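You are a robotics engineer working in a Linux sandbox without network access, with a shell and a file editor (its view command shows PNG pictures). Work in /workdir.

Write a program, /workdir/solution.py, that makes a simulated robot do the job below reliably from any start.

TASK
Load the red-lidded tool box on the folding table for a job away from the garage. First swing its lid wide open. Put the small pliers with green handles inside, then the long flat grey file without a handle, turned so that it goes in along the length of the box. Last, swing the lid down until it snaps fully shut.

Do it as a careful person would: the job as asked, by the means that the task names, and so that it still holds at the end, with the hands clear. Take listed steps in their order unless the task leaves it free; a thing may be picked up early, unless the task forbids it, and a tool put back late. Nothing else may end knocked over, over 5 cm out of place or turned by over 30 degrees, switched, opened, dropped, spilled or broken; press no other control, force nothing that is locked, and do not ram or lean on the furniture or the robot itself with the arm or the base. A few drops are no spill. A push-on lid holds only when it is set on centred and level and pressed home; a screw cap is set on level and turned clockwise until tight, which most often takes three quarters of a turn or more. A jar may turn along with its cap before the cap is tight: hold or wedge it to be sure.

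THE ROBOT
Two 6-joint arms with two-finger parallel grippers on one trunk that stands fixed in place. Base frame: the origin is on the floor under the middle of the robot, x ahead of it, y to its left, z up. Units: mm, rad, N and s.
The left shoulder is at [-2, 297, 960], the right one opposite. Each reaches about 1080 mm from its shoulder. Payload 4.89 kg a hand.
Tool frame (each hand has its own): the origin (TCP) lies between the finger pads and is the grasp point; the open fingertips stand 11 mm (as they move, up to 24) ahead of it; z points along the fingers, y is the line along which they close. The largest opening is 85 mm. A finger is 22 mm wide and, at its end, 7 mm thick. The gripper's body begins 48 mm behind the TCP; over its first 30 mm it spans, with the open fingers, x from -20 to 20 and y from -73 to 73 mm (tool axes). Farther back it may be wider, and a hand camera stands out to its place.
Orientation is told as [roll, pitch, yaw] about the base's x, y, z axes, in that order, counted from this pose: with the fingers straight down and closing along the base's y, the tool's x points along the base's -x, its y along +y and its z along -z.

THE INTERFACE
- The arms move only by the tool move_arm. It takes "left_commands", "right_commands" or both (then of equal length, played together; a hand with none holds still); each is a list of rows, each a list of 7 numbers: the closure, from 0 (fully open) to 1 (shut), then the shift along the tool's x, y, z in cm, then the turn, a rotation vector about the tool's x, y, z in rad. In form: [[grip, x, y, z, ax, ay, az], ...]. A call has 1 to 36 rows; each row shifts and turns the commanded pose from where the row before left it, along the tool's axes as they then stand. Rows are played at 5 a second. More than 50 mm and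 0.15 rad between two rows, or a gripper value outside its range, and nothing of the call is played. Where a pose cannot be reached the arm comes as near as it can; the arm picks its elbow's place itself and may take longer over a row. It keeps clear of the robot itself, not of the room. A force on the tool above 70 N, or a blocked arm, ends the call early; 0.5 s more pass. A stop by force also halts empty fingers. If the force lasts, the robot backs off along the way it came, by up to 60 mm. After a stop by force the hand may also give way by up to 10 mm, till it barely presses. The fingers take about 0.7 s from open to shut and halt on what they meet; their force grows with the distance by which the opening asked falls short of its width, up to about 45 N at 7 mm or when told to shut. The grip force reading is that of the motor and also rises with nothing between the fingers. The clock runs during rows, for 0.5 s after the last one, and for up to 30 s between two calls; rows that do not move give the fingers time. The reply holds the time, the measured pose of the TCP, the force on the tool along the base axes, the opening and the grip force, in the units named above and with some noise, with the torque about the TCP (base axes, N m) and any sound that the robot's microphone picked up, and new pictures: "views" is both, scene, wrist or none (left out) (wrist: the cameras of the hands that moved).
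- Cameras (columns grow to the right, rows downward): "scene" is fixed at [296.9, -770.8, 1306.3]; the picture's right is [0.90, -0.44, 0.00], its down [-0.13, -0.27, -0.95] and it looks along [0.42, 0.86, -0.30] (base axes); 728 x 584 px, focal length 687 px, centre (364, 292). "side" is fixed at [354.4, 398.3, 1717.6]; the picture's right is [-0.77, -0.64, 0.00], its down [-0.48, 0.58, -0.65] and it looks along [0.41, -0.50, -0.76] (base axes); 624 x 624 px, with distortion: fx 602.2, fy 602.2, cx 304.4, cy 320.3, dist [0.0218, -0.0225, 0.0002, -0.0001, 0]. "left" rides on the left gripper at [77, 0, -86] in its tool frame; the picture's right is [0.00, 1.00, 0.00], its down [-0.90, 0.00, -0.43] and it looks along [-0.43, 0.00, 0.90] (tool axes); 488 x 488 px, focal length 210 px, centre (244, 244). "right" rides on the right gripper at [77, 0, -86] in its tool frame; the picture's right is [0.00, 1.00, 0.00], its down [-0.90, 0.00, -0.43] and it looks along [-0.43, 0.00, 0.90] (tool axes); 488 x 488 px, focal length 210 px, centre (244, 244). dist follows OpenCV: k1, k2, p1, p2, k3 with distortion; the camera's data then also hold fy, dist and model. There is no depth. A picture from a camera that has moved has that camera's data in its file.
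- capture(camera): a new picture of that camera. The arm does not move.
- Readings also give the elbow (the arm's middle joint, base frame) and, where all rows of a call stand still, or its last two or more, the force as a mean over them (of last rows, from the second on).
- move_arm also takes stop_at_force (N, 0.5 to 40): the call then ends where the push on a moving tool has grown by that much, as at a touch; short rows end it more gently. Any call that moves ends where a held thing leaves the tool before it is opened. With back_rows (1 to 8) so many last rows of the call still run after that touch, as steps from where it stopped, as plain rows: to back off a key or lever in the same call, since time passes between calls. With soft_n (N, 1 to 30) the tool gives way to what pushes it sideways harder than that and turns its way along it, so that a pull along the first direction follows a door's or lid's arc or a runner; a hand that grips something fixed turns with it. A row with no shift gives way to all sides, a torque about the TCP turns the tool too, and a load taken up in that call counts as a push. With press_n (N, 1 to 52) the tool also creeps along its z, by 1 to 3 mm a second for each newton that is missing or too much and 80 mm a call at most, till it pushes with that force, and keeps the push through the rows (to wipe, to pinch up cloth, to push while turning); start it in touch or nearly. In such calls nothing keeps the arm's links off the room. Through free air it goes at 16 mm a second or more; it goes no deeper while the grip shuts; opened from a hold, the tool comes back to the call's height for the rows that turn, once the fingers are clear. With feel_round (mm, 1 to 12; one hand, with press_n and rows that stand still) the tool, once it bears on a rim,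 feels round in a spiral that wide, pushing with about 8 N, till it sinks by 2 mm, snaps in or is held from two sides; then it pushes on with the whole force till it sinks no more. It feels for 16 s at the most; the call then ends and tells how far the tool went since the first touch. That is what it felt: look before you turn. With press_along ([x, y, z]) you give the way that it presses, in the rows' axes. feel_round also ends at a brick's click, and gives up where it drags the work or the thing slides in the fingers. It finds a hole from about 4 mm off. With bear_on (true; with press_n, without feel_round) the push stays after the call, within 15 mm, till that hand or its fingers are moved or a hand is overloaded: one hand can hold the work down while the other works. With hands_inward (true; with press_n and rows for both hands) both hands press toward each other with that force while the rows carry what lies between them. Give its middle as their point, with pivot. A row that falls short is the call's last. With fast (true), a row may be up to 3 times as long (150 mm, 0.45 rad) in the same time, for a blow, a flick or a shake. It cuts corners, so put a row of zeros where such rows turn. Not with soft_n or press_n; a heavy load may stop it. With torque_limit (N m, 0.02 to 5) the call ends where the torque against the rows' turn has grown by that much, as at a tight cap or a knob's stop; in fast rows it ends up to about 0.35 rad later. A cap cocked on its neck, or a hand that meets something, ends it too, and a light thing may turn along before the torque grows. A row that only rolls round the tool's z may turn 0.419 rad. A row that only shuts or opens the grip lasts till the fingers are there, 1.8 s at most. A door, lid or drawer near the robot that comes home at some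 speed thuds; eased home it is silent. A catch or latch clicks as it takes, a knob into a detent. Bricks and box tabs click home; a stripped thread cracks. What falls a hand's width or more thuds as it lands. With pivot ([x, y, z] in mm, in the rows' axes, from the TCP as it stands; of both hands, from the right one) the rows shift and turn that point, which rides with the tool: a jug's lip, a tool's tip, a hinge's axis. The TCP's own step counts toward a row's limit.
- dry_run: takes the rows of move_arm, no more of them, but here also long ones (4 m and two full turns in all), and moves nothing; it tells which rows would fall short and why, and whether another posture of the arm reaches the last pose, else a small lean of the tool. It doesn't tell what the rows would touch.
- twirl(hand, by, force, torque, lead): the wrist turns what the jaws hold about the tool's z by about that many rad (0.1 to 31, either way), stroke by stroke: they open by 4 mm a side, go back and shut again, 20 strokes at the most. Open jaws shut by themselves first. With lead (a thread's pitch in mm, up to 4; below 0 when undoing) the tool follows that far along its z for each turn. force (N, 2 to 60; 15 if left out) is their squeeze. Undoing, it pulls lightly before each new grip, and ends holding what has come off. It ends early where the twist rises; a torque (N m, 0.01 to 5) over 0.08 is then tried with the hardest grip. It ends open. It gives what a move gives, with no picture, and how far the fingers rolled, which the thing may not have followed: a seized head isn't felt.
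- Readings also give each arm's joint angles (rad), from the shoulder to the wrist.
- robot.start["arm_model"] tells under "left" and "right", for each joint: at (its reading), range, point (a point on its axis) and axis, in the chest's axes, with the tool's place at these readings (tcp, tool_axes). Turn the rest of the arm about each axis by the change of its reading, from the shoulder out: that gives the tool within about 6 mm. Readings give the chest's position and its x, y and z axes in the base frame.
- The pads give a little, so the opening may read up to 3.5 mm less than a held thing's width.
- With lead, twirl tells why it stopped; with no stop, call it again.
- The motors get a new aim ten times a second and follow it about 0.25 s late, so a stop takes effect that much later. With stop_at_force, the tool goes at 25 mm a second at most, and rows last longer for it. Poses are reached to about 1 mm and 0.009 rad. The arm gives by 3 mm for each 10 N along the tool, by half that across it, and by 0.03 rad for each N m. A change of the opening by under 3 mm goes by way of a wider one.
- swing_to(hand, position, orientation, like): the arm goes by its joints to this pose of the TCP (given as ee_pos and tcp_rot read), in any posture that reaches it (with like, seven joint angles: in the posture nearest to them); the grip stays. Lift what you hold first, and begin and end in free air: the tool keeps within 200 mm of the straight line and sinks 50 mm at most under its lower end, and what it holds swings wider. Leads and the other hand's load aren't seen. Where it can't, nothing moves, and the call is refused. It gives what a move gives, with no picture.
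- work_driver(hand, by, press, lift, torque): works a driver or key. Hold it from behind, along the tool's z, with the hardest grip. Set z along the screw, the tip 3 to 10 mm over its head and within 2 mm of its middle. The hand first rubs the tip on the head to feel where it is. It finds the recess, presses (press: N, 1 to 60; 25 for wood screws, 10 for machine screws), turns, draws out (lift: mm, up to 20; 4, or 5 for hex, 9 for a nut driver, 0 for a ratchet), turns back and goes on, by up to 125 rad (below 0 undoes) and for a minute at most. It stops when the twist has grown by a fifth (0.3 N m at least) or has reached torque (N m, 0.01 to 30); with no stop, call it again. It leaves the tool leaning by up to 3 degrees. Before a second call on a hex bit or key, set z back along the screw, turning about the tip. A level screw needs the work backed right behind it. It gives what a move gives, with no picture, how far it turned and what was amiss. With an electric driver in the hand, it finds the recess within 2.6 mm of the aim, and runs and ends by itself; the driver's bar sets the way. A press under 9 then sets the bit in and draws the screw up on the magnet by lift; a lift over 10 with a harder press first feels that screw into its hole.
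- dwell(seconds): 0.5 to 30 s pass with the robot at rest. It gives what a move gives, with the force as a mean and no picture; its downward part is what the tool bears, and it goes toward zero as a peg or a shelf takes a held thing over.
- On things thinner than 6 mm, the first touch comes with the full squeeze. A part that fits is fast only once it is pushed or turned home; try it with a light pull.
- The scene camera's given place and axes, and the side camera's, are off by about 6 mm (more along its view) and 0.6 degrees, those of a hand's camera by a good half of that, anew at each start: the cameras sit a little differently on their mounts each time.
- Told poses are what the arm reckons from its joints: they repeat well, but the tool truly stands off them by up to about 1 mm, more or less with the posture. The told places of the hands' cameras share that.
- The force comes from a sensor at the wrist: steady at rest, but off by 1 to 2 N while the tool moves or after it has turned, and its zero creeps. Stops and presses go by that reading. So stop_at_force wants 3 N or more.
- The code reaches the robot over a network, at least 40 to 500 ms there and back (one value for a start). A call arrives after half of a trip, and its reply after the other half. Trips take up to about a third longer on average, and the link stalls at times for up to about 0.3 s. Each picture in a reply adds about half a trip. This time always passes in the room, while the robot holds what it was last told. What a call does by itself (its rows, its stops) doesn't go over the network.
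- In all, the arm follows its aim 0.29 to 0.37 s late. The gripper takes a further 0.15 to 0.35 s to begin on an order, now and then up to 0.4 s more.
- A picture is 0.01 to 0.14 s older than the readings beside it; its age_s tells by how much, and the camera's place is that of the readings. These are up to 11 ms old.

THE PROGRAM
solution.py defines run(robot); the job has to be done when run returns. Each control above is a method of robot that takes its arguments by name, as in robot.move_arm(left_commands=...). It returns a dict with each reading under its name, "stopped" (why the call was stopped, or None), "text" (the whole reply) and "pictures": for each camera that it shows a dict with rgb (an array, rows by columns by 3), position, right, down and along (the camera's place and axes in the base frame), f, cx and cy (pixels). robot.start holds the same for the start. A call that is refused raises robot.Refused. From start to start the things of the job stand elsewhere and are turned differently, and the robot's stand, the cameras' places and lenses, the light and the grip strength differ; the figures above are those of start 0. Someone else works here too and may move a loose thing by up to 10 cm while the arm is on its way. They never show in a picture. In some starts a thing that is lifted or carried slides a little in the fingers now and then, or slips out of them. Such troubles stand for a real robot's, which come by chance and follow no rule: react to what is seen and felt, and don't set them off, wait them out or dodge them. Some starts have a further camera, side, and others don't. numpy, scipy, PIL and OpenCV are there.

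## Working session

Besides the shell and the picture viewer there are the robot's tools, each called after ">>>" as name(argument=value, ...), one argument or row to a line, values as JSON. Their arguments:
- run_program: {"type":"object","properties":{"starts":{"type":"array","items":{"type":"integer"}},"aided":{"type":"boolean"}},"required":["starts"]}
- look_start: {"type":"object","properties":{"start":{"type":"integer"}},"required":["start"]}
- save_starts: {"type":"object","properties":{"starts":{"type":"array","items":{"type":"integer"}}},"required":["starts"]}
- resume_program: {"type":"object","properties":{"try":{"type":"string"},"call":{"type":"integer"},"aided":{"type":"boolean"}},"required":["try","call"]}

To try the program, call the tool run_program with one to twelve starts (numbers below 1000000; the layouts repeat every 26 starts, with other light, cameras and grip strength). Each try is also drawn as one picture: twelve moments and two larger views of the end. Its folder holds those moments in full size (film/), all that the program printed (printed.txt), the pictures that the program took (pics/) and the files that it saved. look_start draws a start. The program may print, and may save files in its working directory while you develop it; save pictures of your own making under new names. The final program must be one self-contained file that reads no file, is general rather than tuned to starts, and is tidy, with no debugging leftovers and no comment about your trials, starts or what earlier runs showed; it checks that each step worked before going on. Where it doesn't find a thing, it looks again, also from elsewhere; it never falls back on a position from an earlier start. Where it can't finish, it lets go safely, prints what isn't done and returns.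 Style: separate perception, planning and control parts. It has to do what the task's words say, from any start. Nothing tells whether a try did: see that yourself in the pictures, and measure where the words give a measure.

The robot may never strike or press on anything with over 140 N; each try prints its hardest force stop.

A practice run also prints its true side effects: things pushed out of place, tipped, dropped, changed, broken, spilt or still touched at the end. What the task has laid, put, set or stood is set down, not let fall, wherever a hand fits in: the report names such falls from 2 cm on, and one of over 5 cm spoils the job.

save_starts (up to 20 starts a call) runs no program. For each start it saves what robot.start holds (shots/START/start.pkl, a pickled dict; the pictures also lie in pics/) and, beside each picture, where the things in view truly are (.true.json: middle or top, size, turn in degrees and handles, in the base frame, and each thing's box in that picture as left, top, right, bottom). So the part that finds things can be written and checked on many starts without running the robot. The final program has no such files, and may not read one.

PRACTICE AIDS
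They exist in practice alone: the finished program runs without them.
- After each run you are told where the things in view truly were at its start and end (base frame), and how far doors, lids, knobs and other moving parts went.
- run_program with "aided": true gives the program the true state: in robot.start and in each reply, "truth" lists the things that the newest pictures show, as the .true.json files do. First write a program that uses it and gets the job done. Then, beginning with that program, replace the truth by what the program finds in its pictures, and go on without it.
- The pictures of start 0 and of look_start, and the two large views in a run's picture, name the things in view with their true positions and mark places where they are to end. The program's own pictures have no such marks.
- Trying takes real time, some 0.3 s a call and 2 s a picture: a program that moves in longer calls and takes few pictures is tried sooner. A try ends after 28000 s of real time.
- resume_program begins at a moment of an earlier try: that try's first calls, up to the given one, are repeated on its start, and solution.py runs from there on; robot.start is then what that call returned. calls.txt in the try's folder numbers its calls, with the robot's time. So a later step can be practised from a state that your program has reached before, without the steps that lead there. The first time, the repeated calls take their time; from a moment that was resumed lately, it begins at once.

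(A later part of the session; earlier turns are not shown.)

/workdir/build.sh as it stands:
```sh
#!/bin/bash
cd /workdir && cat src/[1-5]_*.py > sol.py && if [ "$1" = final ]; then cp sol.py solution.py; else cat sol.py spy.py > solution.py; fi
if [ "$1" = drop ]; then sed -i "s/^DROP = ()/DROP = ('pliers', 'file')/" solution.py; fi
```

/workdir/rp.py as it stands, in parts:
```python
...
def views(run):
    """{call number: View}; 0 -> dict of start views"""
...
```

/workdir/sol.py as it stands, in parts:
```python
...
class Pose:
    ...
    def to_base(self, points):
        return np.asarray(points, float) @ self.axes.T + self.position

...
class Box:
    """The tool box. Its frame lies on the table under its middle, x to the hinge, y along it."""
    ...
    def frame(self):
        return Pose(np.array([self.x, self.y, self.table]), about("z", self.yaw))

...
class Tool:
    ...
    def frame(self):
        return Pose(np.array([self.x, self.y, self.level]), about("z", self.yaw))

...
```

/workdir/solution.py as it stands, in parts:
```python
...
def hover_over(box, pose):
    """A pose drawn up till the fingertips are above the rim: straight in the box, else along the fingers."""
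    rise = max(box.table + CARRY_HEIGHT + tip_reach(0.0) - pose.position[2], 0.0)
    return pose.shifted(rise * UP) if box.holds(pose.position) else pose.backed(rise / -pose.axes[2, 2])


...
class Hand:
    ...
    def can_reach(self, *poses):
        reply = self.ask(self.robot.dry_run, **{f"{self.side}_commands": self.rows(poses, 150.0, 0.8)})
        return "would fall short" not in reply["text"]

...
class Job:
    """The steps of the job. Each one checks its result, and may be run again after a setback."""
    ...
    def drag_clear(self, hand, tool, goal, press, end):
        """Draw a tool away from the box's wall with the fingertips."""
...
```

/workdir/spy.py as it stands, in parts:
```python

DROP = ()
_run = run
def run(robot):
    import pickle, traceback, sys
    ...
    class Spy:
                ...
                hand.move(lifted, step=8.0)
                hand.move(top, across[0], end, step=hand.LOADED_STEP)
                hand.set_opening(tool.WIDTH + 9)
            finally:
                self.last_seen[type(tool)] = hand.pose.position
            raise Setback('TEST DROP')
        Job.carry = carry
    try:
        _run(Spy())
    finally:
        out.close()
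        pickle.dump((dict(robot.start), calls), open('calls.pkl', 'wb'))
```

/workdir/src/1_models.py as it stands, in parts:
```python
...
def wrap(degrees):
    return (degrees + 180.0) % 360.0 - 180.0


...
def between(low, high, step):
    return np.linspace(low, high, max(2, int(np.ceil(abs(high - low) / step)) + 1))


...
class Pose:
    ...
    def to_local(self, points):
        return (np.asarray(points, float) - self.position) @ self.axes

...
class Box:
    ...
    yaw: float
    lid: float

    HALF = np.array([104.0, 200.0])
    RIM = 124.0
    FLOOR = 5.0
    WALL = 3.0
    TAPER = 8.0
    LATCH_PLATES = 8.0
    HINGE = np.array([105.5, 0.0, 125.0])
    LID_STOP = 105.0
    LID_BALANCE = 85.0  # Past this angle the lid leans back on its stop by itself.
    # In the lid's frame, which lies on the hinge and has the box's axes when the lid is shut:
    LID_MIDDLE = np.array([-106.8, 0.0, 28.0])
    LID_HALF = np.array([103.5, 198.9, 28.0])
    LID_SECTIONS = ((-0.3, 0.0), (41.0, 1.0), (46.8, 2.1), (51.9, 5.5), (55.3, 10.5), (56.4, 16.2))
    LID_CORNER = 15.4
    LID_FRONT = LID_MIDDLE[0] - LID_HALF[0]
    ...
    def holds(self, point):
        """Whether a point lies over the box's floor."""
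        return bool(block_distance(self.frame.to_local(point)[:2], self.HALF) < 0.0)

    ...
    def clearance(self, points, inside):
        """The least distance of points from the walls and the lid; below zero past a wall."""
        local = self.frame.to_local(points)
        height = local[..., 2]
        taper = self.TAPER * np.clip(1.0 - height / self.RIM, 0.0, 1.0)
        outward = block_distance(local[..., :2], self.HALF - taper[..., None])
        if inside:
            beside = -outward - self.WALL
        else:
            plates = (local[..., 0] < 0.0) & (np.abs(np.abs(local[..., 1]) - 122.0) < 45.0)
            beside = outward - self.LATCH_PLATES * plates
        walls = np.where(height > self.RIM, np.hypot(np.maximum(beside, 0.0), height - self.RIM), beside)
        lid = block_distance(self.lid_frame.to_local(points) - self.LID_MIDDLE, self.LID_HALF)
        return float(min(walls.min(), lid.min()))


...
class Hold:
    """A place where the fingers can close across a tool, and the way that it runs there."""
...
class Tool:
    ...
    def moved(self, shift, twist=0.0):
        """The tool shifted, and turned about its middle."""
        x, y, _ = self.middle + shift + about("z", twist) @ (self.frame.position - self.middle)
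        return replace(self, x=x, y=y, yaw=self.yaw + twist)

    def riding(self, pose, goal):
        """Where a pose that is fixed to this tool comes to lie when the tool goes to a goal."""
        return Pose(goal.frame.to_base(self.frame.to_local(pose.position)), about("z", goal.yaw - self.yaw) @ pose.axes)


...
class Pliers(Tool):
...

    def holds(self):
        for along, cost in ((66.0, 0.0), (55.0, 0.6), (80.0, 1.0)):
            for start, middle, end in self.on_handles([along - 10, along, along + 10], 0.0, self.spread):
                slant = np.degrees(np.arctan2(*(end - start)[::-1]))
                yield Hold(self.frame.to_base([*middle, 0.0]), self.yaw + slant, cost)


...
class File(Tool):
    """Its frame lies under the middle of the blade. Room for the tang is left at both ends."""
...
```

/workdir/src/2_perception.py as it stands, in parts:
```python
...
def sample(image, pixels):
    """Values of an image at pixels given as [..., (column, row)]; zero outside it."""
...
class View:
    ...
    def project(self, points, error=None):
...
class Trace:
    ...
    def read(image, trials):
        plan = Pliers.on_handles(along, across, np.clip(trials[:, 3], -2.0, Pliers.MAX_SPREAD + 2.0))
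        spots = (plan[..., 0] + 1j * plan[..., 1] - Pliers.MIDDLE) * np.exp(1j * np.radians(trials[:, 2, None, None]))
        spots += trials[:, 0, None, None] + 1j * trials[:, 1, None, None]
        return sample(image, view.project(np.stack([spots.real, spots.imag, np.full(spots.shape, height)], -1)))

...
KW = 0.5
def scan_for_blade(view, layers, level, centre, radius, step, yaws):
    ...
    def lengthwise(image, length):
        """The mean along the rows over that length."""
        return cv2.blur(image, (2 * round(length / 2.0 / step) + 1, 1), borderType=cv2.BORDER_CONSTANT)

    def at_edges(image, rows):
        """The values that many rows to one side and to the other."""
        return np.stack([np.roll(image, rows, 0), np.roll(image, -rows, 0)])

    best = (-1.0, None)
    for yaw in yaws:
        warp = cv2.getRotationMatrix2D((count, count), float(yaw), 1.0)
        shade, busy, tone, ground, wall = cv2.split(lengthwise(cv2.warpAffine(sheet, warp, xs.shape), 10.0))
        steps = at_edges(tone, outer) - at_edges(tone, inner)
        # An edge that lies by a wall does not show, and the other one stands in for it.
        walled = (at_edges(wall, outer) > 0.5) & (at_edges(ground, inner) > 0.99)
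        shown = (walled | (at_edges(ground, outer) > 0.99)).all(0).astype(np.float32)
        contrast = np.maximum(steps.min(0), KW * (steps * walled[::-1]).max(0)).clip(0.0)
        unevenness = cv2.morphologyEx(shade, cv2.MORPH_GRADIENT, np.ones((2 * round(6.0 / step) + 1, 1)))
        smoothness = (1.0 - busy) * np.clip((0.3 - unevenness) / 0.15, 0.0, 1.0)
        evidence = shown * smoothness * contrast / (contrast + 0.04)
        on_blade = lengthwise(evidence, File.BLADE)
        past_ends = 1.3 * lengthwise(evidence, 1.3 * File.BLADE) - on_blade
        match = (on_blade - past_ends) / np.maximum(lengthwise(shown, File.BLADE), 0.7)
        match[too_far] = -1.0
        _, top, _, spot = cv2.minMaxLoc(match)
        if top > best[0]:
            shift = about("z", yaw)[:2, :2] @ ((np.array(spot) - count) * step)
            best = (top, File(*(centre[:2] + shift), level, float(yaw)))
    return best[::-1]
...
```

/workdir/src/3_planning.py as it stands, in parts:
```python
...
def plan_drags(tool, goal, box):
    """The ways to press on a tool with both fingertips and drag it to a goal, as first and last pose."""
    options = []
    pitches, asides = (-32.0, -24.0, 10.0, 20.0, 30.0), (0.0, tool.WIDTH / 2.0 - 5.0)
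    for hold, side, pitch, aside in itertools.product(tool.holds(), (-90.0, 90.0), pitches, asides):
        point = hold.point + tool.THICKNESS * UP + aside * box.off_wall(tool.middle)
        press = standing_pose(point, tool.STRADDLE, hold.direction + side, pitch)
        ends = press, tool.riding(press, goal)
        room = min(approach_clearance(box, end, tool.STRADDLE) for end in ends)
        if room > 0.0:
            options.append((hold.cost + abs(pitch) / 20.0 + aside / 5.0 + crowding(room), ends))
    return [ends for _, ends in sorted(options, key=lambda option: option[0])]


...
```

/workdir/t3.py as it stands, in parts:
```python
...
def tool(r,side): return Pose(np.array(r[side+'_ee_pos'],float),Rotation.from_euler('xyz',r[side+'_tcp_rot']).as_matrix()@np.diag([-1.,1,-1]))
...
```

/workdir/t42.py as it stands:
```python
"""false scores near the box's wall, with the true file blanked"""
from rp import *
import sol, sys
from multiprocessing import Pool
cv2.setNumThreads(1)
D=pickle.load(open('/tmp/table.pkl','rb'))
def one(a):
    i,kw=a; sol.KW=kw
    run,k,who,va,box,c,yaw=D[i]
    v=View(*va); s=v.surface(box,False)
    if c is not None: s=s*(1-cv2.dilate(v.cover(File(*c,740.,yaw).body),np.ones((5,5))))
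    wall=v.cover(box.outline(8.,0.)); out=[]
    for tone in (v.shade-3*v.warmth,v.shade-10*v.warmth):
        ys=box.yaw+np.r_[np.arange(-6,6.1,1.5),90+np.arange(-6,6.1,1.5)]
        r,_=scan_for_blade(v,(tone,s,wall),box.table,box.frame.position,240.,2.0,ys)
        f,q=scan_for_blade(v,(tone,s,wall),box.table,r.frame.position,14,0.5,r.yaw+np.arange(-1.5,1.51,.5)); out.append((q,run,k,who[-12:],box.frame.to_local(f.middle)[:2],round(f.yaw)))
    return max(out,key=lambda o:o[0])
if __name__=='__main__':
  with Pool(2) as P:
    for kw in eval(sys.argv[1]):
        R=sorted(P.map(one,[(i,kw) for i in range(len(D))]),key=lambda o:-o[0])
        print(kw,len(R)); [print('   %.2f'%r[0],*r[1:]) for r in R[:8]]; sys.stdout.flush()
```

View /workdir/v/a.png

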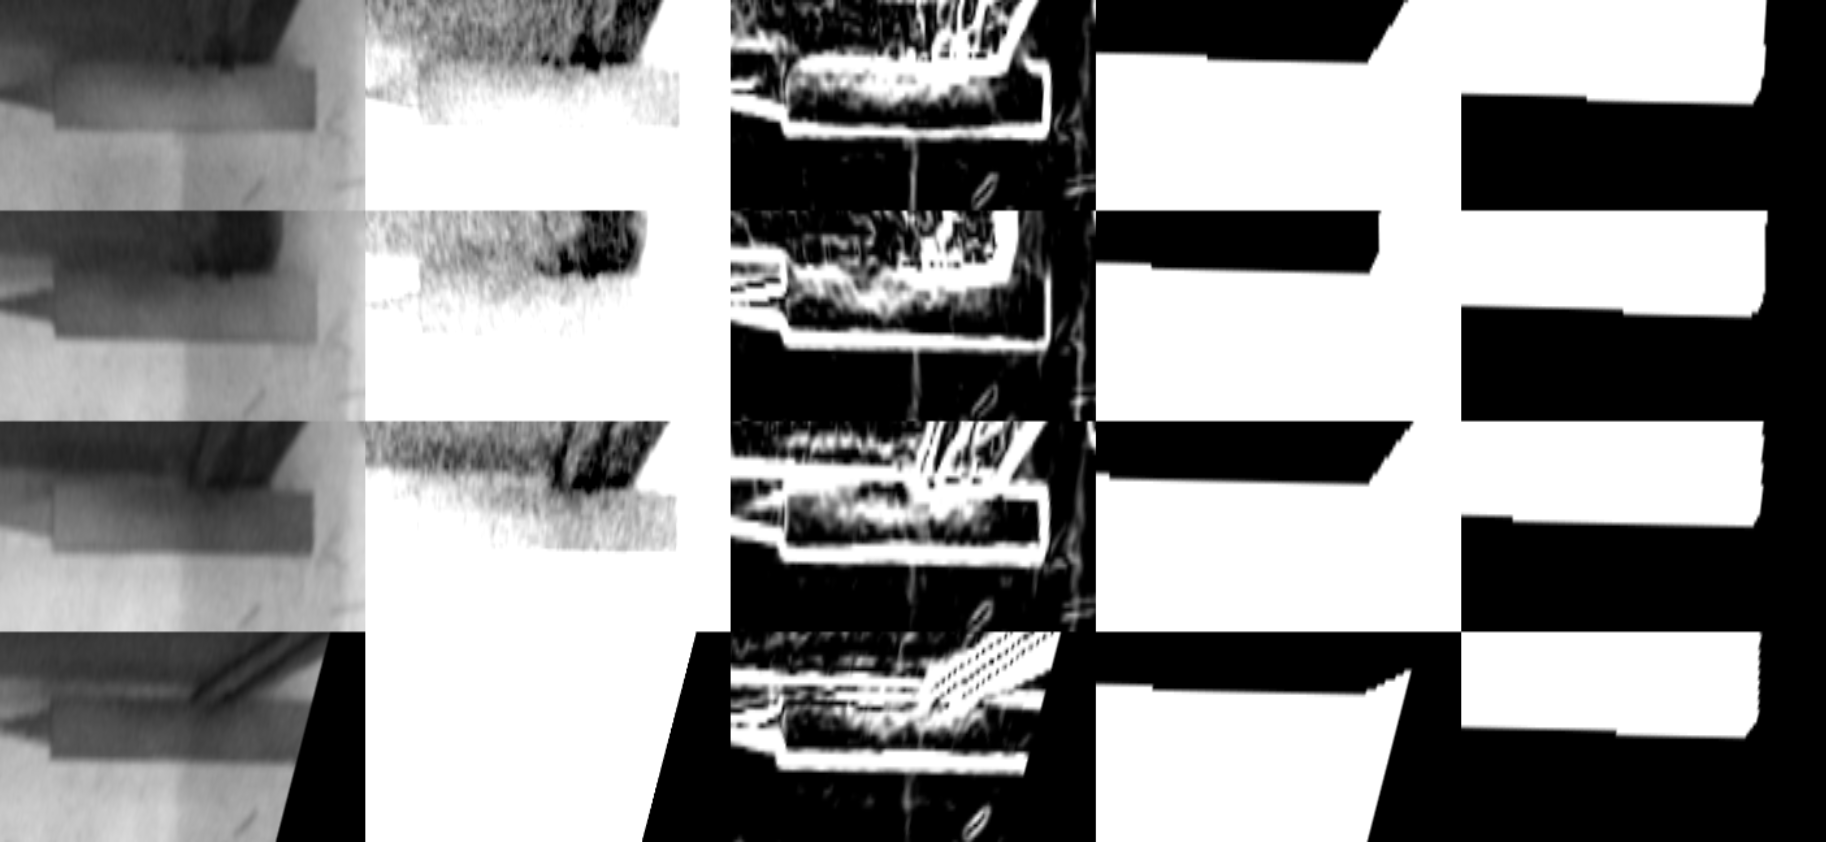

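```bash
cd /workdir && python - <<'E'
s=open('src/2_perception.py').read()
a=s.index("        steps = at_edges(tone, outer)"); b=s.index("        on_blade = lengthwise(evidence")
s=s[:a]+'''        contrasts = np.maximum(at_edges(tone, outer) - at_edges(tone, inner), 0.0)
        unevenness = cv2.morphologyEx(shade, cv2.MORPH_GRADIENT, np.ones((2 * round(6.0 / step) + 1, 1)))
        smoothness = (1.0 - busy) * np.clip((0.3 - unevenness) / 0.15, 0.0, 1.0)
        # Along a wall the blade lies in its shadow, and only the open edge shows: that has to be the clearer.
        walled = (at_edges(wall, outer) > 0.5) & (at_edges(ground, inner) > 0.99)
        shown = (walled | (at_edges(ground, outer) > 0.99)).all(0).astype(np.float32)
        both, one = contrasts.min(0), (contrasts * walled[::-1]).max(0)
        evidence = shown * np.maximum(smoothness * both / (both + 0.04), one / (one + KW))
'''+s[b:]
open('src/2_perception.py','w').write(s)
E
./build.sh; sed -i '/^    f=File(711/,$d' t41.py; for k in 0.08 0.12 0.16; do python t41.py $k; done; python t42.py '[0.08,0.12,0.16]'
```

```text
158 True 0.89 [713.1  14.  742. ] 89.4 [-113.9  118.     2. ] 4.3s
162 True 0.89 [714.3  13.5 742. ] 89.7 [-112.7  117.5    2. ] 4.0s
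165 True 0.91 [713.   12.3 742. ] 89.1 [-114.   116.3    2. ] 3.9s
169 True 0.83 [713.9   9.6 742. ] 87.9 [-113.1  113.6    2. ] 4.0s
158 True 0.85 [713.2  13.5 742. ] 89.1 [-113.8  117.5    2. ] 4.2s
162 True 0.86 [713.4  14.  742. ] 88.8 [-113.6  118.     2. ] 3.7s
165 True 0.89 [713.   11.8 742. ] 89.1 [-114.   115.8    2. ] 3.8s
169 True 0.80 [713.9   9.6 742. ] 87.9 [-113.1  113.6    2. ] 4.0s
158 True 0.82 [713.2  13.5 742. ] 89.1 [-113.8  117.5    2. ] 4.3s
162 True 0.84 [713.4  14.  742. ] 88.8 [-113.6  118.     2. ] 3.8s
165 True 0.87 [713.   12.3 742. ] 89.1 [-114.   116.3    2. ] 4.0s
169 True 0.78 [713.7   9.6 742. ] 88.2 [-113.3  113.6    2. ] 3.9s
0.08 145
   0.66 011_start31 3 ox/look_from [-111.5  -78.5] 90
   0.65 011_start33 46 ch/look_from [ -0.6 211.1] 6
   0.60 016_start46 85 ake/aim_anew [-110.5   57. ] 90
   0.59 012_start34 58 ch/look_from [ 59.  208.3] -4
   0.59 014_start54 43 ch/look_from [-114.7 -100.3] 84
   0.59 014_start62 3 ox/look_from [-112.1  -58.1] 88
   0.58 012_start49 3 ox/look_from [-111.1  -54. ] 88
   0.57 011_start33 56 ch/look_from [ -2.5 210. ] 4
0.12 145
   0.57 011_start33 46 ch/look_from [ -0.6 211.1] 6
   0.57 011_start31 3 ox/look_from [-111.5  -78. ] 90
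   0.53 012_start34 58 ch/look_from [ 59.  208.3] -4
   0.52 016_start46 85 ake/aim_anew [-110.5   57. ] 90
   0.51 014_start52 75 ch/look_from [-200.1  144.1] 87
   0.50 014_start54 43 ch/look_from [-114.7 -100.3] 84
   0.50 011_start33 56 ch/look_from [ -2.5 210. ] 4
   0.50 014_start62 3 ox/look_from [-181.9  -33.4] 94
0.16 145
   0.51 011_start33 46 ch/look_from [ -0.6 211.1] 6
   0.51 014_start52 75 ch/look_from [-200.1  144.1] 87
   0.50 014_start62 3 ox/look_from [-181.9  -33.4] 94
   0.50 011_start31 3 ox/look_from [-111.5  -78. ] 90
   0.48 012_start34 58 ch/look_from [ 59.5 208.2] -4
   0.45 016_start46 85 ake/aim_anew [-110.5   57. ] 90
   0.45 011_start37 45 ch/look_from [-160.2  -23.9] 82
   0.45 011_start33 56 ch/look_from [ -2.5 210. ] 4
```

```bash
cd /workdir && sed -i '/^KW = 0.5$/d; s/one + KW/one + 0.2/' src/2_perception.py && ./build.sh && python - <<'E'
from rp import *
ims=[]
for run,b in (('024_start63',Box(774.8,-102,740,0.2,0)),('024_start59',Box(774.8,-52.5,740,0,0))):
    V=views(run); ks=[k for k in V if k and 'locate' in V[k].who]
    for k in ks[1:3]:
        v=V[k]
        ys=np.arange(220,-220,-.5); zs=np.arange(160,-10,-.5)
        Y,Z=np.meshgrid(ys,zs); X=-(104-8*np.clip(1-Z/124,0,1))-2
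        im=sample(v.shade,v.project(b.frame.to_base(np.stack([X,Y,Z],-1))))
        im=cv2.cvtColor((np.clip((im-3)/2.3,0,1)*255).astype(np.uint8),cv2.COLOR_GRAY2BGR)
        for y in range(-200,201,50): cv2.line(im,(int((220-y)*2),330),(int((220-y)*2),340),(0,255,0)); cv2.putText(im,str(y),(int((220-y)*2),330),0,.35,(0,255,0))
        for z in range(0,151,25): cv2.putText(im,str(z),(0,int((160-z)*2)),0,.35,(0,255,0))
        ims.append(im)
cv2.imwrite('v/a.png',np.vstack([np.hstack(ims[:2]),np.hstack(ims[2:])]))
E
```

```text
(no output)
```

View /workdir/v/a.png

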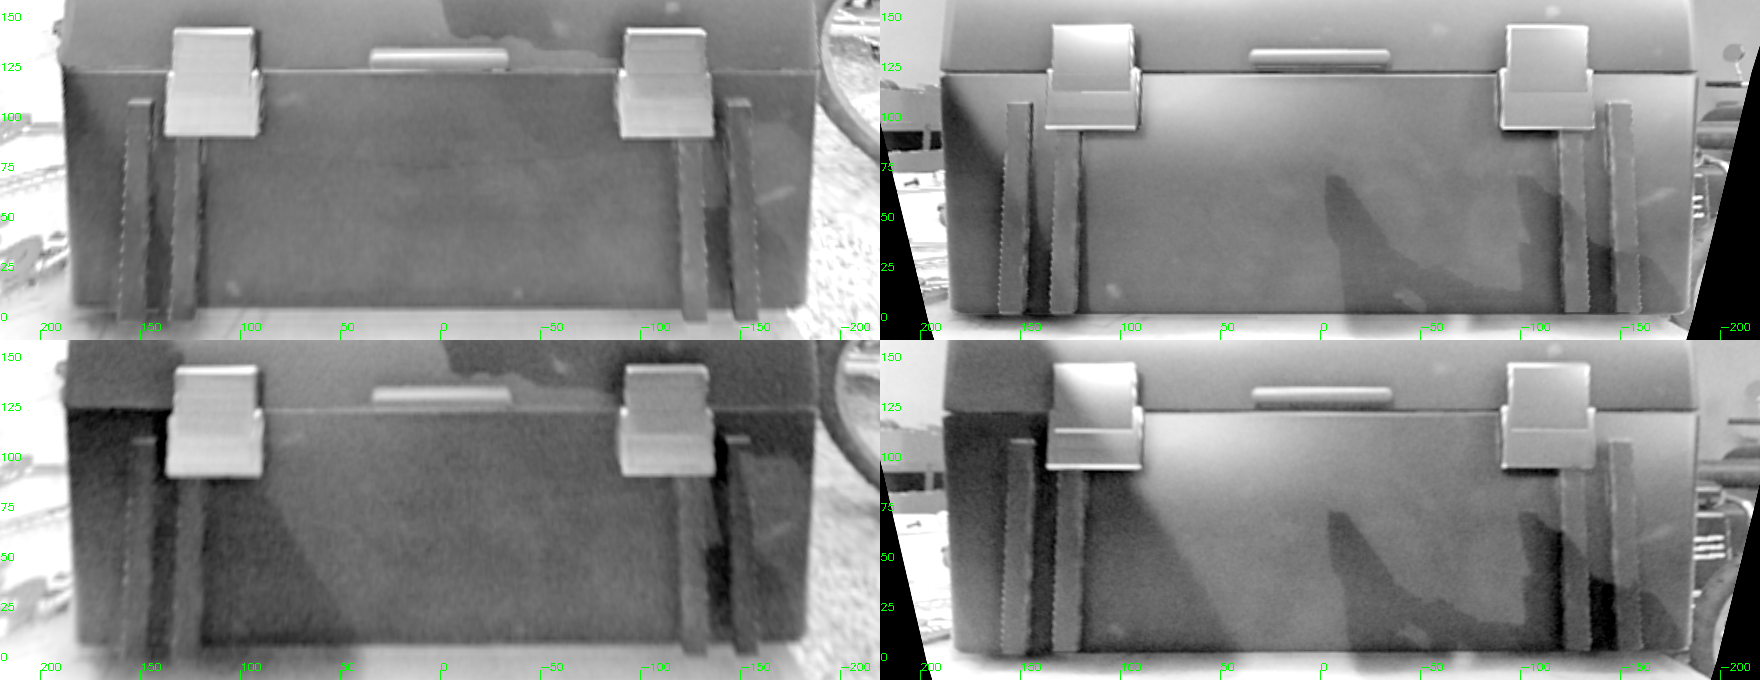

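```bash
cd /workdir && python - <<'E'
def sub(f,a,b,n=1):
    s=open(f).read(); assert s.count(a)==n,(f,a,s.count(a)); open(f,'w').write(s.replace(a,b))
m='src/1_models.py'
sub(m,'''            plates = (local[..., 0] < 0.0) & (np.abs(np.abs(local[..., 1]) - 122.0) < 45.0)
            beside = outward - self.LATCH_PLATES * plates
''','''            aside = np.abs(local[..., 1])
            fittings = (local[..., 0] < 0.0) & (aside < 167.0) & (aside > np.where(height > 75.0, 77.0, 112.0))
            beside = outward - self.FITTINGS * fittings
''')
sub(m,"    LATCH_PLATES = 8.0\n","    FITTINGS = 8.0  # How far the latch plates, and the ribs under them, stand out from the front.\n")
sub(m,'''    def riding(self, pose, goal):''','''    def presses(self):
        """The places where the fingertips can press on the tool to drag it."""
        return self.holds()

    def riding(self, pose, goal):''')
sub(m,'''    def holds(self):
        for along in (0.0, -14.0, 14.0, -28.0, 28.0):
            yield Hold(self.frame.to_base([along, 0.0, 0.0]), self.yaw, abs(along) / 14.0)
''','''    def holds(self, farthest=28.0):
        for along in between(-farthest, farthest, 14.0):
            yield Hold(self.frame.to_base([along, 0.0, 0.0]), self.yaw, abs(along) / 14.0)

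    def presses(self):
        return self.holds(56.0)
''')
sub('src/3_planning.py','itertools.product(tool.holds(), (-90.0, 90.0)','itertools.product(tool.presses(), (-90.0, 90.0)')
E
./build.sh; python t41.py 1 x; python - <<'E'
from rp import *
class NC:
    def at(self,p): return 0.0
box=Box(800,-100,740,0,105.)
for x in (-110,-114,-120,-130):
    line=f'{x}: '
    for y in range(-200,261,20):
        p=box.frame.to_base([x,y,0]); f=File(p[0],p[1],740,90)
        goal=f.moved(np.array([-70,0,0.]))
        line+=f' {y}:{len(plan_drags(f,goal,box))}'
    print(line)
E
```

```text
158 True 0.79 [713.2  14.  742. ] 89.1 [-113.8  118.     2. ] 4.1s
    deep 0 (array([-193.8,  118. ,    2. ]), 2)
    plain 0 (array([-193.8,  118. ,    2. ]), 2)
162 True 0.82 [713.4  14.5 742. ] 88.8 [-113.6  118.5    2. ] 4.4s
    deep 0 (array([-182.6,   60.6,    2. ]), 2)
    plain 0 (array([-182.6,   60.6,    2. ]), 2)
165 True 0.84 [713.   12.3 742. ] 89.1 [-114.   116.3    2. ] 4.0s
    deep 0 (array([-194. ,  116.3,    2. ]), 2)
    plain 0 (array([-194. ,  116.3,    2. ]), 2)
169 True 0.77 [713.5   9.6 742. ] 88.5 [-113.5  113.6    2. ] 4.6s
    deep 0 (array([-193.5,  113.6,    2. ]), 2)
    plain 0 (array([-182.4,   55.7,    2. ]), 2)
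-110:  -200:10 -180:5 -160:1 -140:0 -120:0 -100:2 -80:3 -60:5 -40:6 -20:8 0:9 20:8 40:6 60:5 80:3 100:2 120:0 140:0 160:1 180:5 200:10 220:23 240:37 260:49
-114:  -200:15 -180:7 -160:3 -140:0 -120:2 -100:3 -80:4 -60:6 -40:7 -20:9 0:9 20:9 40:7 60:6 80:4 100:3 120:2 140:0 160:3 180:7 200:15 220:28 240:41 260:53
-120:  -200:23 -180:16 -160:12 -140:9 -120:9 -100:11 -80:12 -60:14 -40:15 -20:17 0:18 20:17 40:15 60:14 80:12 100:11 120:9 140:9 160:12 180:16 200:23 220:34 240:48 260:61
-130:  -200:36 -180:28 -160:24 -140:20 -120:18 -100:20 -80:21 -60:23 -40:24 -20:26 0:27 20:26 40:24 60:23 80:21 100:20 120:18 140:20 160:24 180:28 200:36 220:45 240:58 260:67
```

```bash
cd /workdir && sed -i 's/return self.holds(56.0)/return self.holds(70.0)/' src/1_models.py && python - <<'E'
s=open('spy.py').read()
s=s.replace("DROP = ()\n","DROP = ()\nSNUG = False\n")
s=s.replace("    try:\n        _run(Spy())","""    if SNUG:
        _fetch, left = Job.fetch, [2]
        def fetch(self, hand, tool, clutter):
            x, y, _ = self.box.frame.to_local(tool.middle)
            if not isinstance(tool, File) or not left[0] or x > -117:
                left[0] *= not isinstance(tool, File)
                return _fetch(self, hand, tool, clutter)
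            left[0] -= 1
            goal = tool.moved(self.box.frame.axes[:, 0] * (-113 - x), wrap(4 * (self.box.yaw - tool.yaw)) / 4)
            for press, end in plan_drags(tool, goal, self.box)[:8]:
                if hand.can_reach(hover_over(self.box, press), press, end):
                    return self.drag_clear(hand, tool, goal, press, end)
            print('no snug drag')
        Job.fetch = fetch
    try:
        _run(Spy())""")
open('spy.py','w').write(s)
E
echo 'if [ "$1" = snug ]; then sed -i "s/^SNUG = False/SNUG = True/" solution.py; fi' >> build.sh; ./build.sh snug; grep -n '^SNUG' solution.py
```

```text
1549:SNUG = True
```

>>> run_program(
  starts=[55,62,73,77,53,56],
  aided=true,
)

```text
start 55: the program ran to its end; ended at 753 s after 268 calls; force stops 0; side effects: none; picture: runs/025_start55/film.png
truly, at the start (base frame, mm): tool box lid middle [773.0, -53.0, 907.0], turned to -0.0 degrees (shut 0.0, open 105.0); small pliers middle [672.0, 213.0, 746.0], turned 113.0 degrees; tool box middle [775.0, -53.0, 802.0], turned -90.0 degrees; flat file middle [592.0, -38.0, 742.0], turned -81.0 degrees
truly, at the end (base frame, mm): tool box lid middle [957.0, -55.0, 958.0], turned to 105.0 degrees (shut 0.0, open 105.0); small pliers middle [811.0, -5.0, 751.0], turned 89.0 degrees; tool box middle [783.0, -53.0, 802.0], turned -91.0 degrees; flat file middle [672.0, -102.0, 742.0], turned -91.0 degrees
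truly, parts that move: tool box lid turns from 0 (shut) to 105 (open) degrees: -0 at the start, -0 to 105 on the way, 105 at the end; small pliers handle turns from 0 (shut) to -28 (open) degrees: 0 at the start, -0.7 to 0 on the way, -0.5 at the end; circlip pliers handle turns from 0 (shut) to -28 (open) degrees: -0 at the start, -0 to -0 on the way, -0 at the end; grinding disc turns from 0 (shut) to 360 (open) degrees: -0 at the start, -0 to -0 on the way, -0 at the end; locking pliers lever turns from 0 (shut) to -25 (open) degrees: -0 at the start, -0 to -0 on the way, -0 at the end
Trying to lay the file in the box: no file to be seen.
Trying to lay the file in the box: no file to be seen.
Trying to lay the file in the box: no file to be seen.
Trying to lay the file in the box: no file to be seen.
Trying to lay the file in the box: no file to be seen.
Trying to lay the file in the box: no file to be seen.
Trying to lay the file in the box: no file to be seen.
Trying to lay the file in the box: no file to be seen.
Trying to lay the file in the box: no file to be seen.
Trying to lay the file in the box: no file to be seen.
Not done: lay the file in the box, shut the lid.

start 62: the program ran to its end; ended at 277 s after 110 calls; force stops 0; side effects: none; picture: runs/025_start62/film.png
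truly, at the start (base frame, mm): tool box lid middle [823.0, -103.0, 907.0], turned to -0.0 degrees (shut 0.0, open 105.0); small pliers middle [722.0, 163.0, 746.0], turned 113.0 degrees; tool box middle [825.0, -103.0, 802.0], turned -90.0 degrees; flat file middle [642.0, 13.0, 742.0], turned -94.0 degrees
truly, at the end (base frame, mm): tool box lid middle [828.0, -101.0, 907.0], turned to -0.0 degrees (shut 0.0, open 105.0); small pliers middle [861.0, -52.0, 751.0], turned 89.0 degrees; tool box middle [830.0, -101.0, 802.0], turned -92.0 degrees; flat file middle [812.0, -125.0, 747.0], turned -90.0 degrees
truly, parts that move: tool box lid turns from 0 (shut) to 105 (open) degrees: -0 at the start, -0 to 105 on the way, -0 at the end; small pliers handle turns from 0 (shut) to -28 (open) degrees: 0 at the start, -2.4 to 0 on the way, -1.7 at the end; circlip pliers handle turns from 0 (shut) to -28 (open) degrees: -0 at the start, -0 to -0 on the way, -0 at the end; grinding disc turns from 0 (shut) to 360 (open) degrees: -0 at the start, -0 to -0 on the way, -0 at the end; locking pliers lever turns from 0 (shut) to -25 (open) degrees: -0 at the start, -0 to -0 on the way, -0 at the end
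The box is loaded and shut.

start 73: the program ran to its end; ended at 270 s after 102 calls; force stops 0; side effects: none; picture: runs/025_start73/film.png
truly, at the start (base frame, mm): tool box lid middle [823.0, -103.0, 907.0], turned to -0.0 degrees (shut 0.0, open 105.0); small pliers middle [722.0, 163.0, 746.0], turned 113.0 degrees; tool box middle [825.0, -103.0, 802.0], turned -90.0 degrees; flat file middle [645.0, -84.0, 742.0], turned -94.0 degrees
truly, at the end (base frame, mm): tool box lid middle [824.0, -101.0, 907.0], turned to -0.0 degrees (shut 0.0, open 105.0); small pliers middle [855.0, -55.0, 751.0], turned 92.0 degrees; tool box middle [826.0, -101.0, 802.0], turned -90.0 degrees; flat file middle [811.0, -125.0, 747.0], turned -90.0 degrees
truly, parts that move: tool box lid turns from 0 (shut) to 105 (open) degrees: -0 at the start, -0 to 105 on the way, -0 at the end; small pliers handle turns from 0 (shut) to -28 (open) degrees: 0 at the start, -2.9 to 0 on the way, -2.9 at the end; circlip pliers handle turns from 0 (shut) to -28 (open) degrees: -0 at the start, -0 to -0 on the way, -0 at the end; grinding disc turns from 0 (shut) to 360 (open) degrees: -0 at the start, -0 to -0 on the way, -0 at the end; locking pliers lever turns from 0 (shut) to -25 (open) degrees: -0 at the start, -0 to -0 on the way, -0 at the end
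The box is loaded and shut.

start 77: the program ran to its end; ended at 307 s after 121 calls; force stops 0; side effects: none; picture: runs/025_start77/film.png
truly, at the start (base frame, mm): tool box lid middle [773.0, -53.0, 907.0], turned to -0.0 degrees (shut 0.0, open 105.0); small pliers middle [672.0, 213.0, 746.0], turned 113.0 degrees; tool box middle [775.0, -53.0, 802.0], turned -90.0 degrees; flat file middle [592.0, 68.0, 742.0], turned -95.0 degrees
truly, at the end (base frame, mm): tool box lid middle [775.0, -50.0, 907.0], turned to -0.0 degrees (shut 0.0, open 105.0); small pliers middle [804.0, -1.0, 751.0], turned 90.0 degrees; tool box middle [776.0, -50.0, 802.0], turned -91.0 degrees; flat file middle [757.0, -76.0, 747.0], turned -91.0 degrees
truly, parts that move: tool box lid turns from 0 (shut) to 105 (open) degrees: -0 at the start, -0 to 105 on the way, -0 at the end; small pliers handle turns from 0 (shut) to -28 (open) degrees: 0 at the start, -1.3 to 0 on the way, -1.3 at the end; circlip pliers handle turns from 0 (shut) to -28 (open) degrees: -0 at the start, -0 to -0 on the way, -0 at the end; grinding disc turns from 0 (shut) to 360 (open) degrees: -0 at the start, -0 to -0 on the way, -0 at the end; locking pliers lever turns from 0 (shut) to -25 (open) degrees: -0 at the start, -0 to -0 on the way, -0 at the end
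Trying to lay the file in the box: still no file laid in the box.
The box is loaded and shut.

start 53: the program ran to its end; ended at 337 s after 125 calls; force stops 0; side effects: none; picture: runs/025_start53/film.png
truly, at the start (base frame, mm): tool box lid middle [773.0, -103.0, 907.0], turned to -0.0 degrees (shut 0.0, open 105.0); small pliers middle [672.0, 163.0, 746.0], turned 113.0 degrees; tool box middle [775.0, -103.0, 802.0], turned -90.0 degrees; flat file middle [596.0, 42.0, 742.0], turned -90.0 degrees
truly, at the end (base frame, mm): tool box lid middle [775.0, -101.0, 907.0], turned to -0.0 degrees (shut 0.0, open 105.0); small pliers middle [806.0, -54.0, 751.0], turned 91.0 degrees; tool box middle [777.0, -101.0, 802.0], turned -90.0 degrees; flat file middle [762.0, -129.0, 747.0], turned -90.0 degrees
truly, parts that move: tool box lid turns from 0 (shut) to 105 (open) degrees: -0 at the start, -0 to 105 on the way, -0 at the end; small pliers handle turns from 0 (shut) to -28 (open) degrees: 0 at the start, -0.5 to 0 on the way, -0.4 at the end; circlip pliers handle turns from 0 (shut) to -28 (open) degrees: -0 at the start, -0 to -0 on the way, -0 at the end; grinding disc turns from 0 (shut) to 360 (open) degrees: -0 at the start, -0 to -0 on the way, -0 at the end; locking pliers lever turns from 0 (shut) to -25 (open) degrees: -0 at the start, -0 to -0 on the way, -0 at the end
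Trying to lay the file in the box: what the right hand held has left its fingers.
The box is loaded and shut.

start 56: the program ran to its end; ended at 257 s after 101 calls; force stops 0; side effects: none; picture: runs/025_start56/film.png
truly, at the start (base frame, mm): tool box lid middle [823.0, -103.0, 907.0], turned to -0.0 degrees (shut 0.0, open 105.0); small pliers middle [722.0, 163.0, 746.0], turned 113.0 degrees; tool box middle [825.0, -103.0, 802.0], turned -90.0 degrees; flat file middle [642.0, 80.0, 742.0], turned -86.0 degrees
truly, at the end (base frame, mm): tool box lid middle [825.0, -103.0, 907.0], turned to -0.0 degrees (shut 0.0, open 105.0); small pliers middle [854.0, -57.0, 751.0], turned 91.0 degrees; tool box middle [826.0, -103.0, 802.0], turned -90.0 degrees; flat file middle [808.0, -128.0, 747.0], turned -90.0 degrees
truly, parts that move: tool box lid turns from 0 (shut) to 105 (open) degrees: -0 at the start, -0 to 105 on the way, -0 at the end; small pliers handle turns from 0 (shut) to -28 (open) degrees: 0 at the start, -1.7 to 0 on the way, -1.3 at the end; circlip pliers handle turns from 0 (shut) to -28 (open) degrees: -0 at the start, -0 to -0 on the way, -0 at the end; grinding disc turns from 0 (shut) to 360 (open) degrees: -0 at the start, -0 to -0 on the way, -0 at the end; locking pliers lever turns from 0 (shut) to -25 (open) degrees: -0 at the start, -0 to -0 on the way, -0 at the end
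The box is loaded and shut.
```

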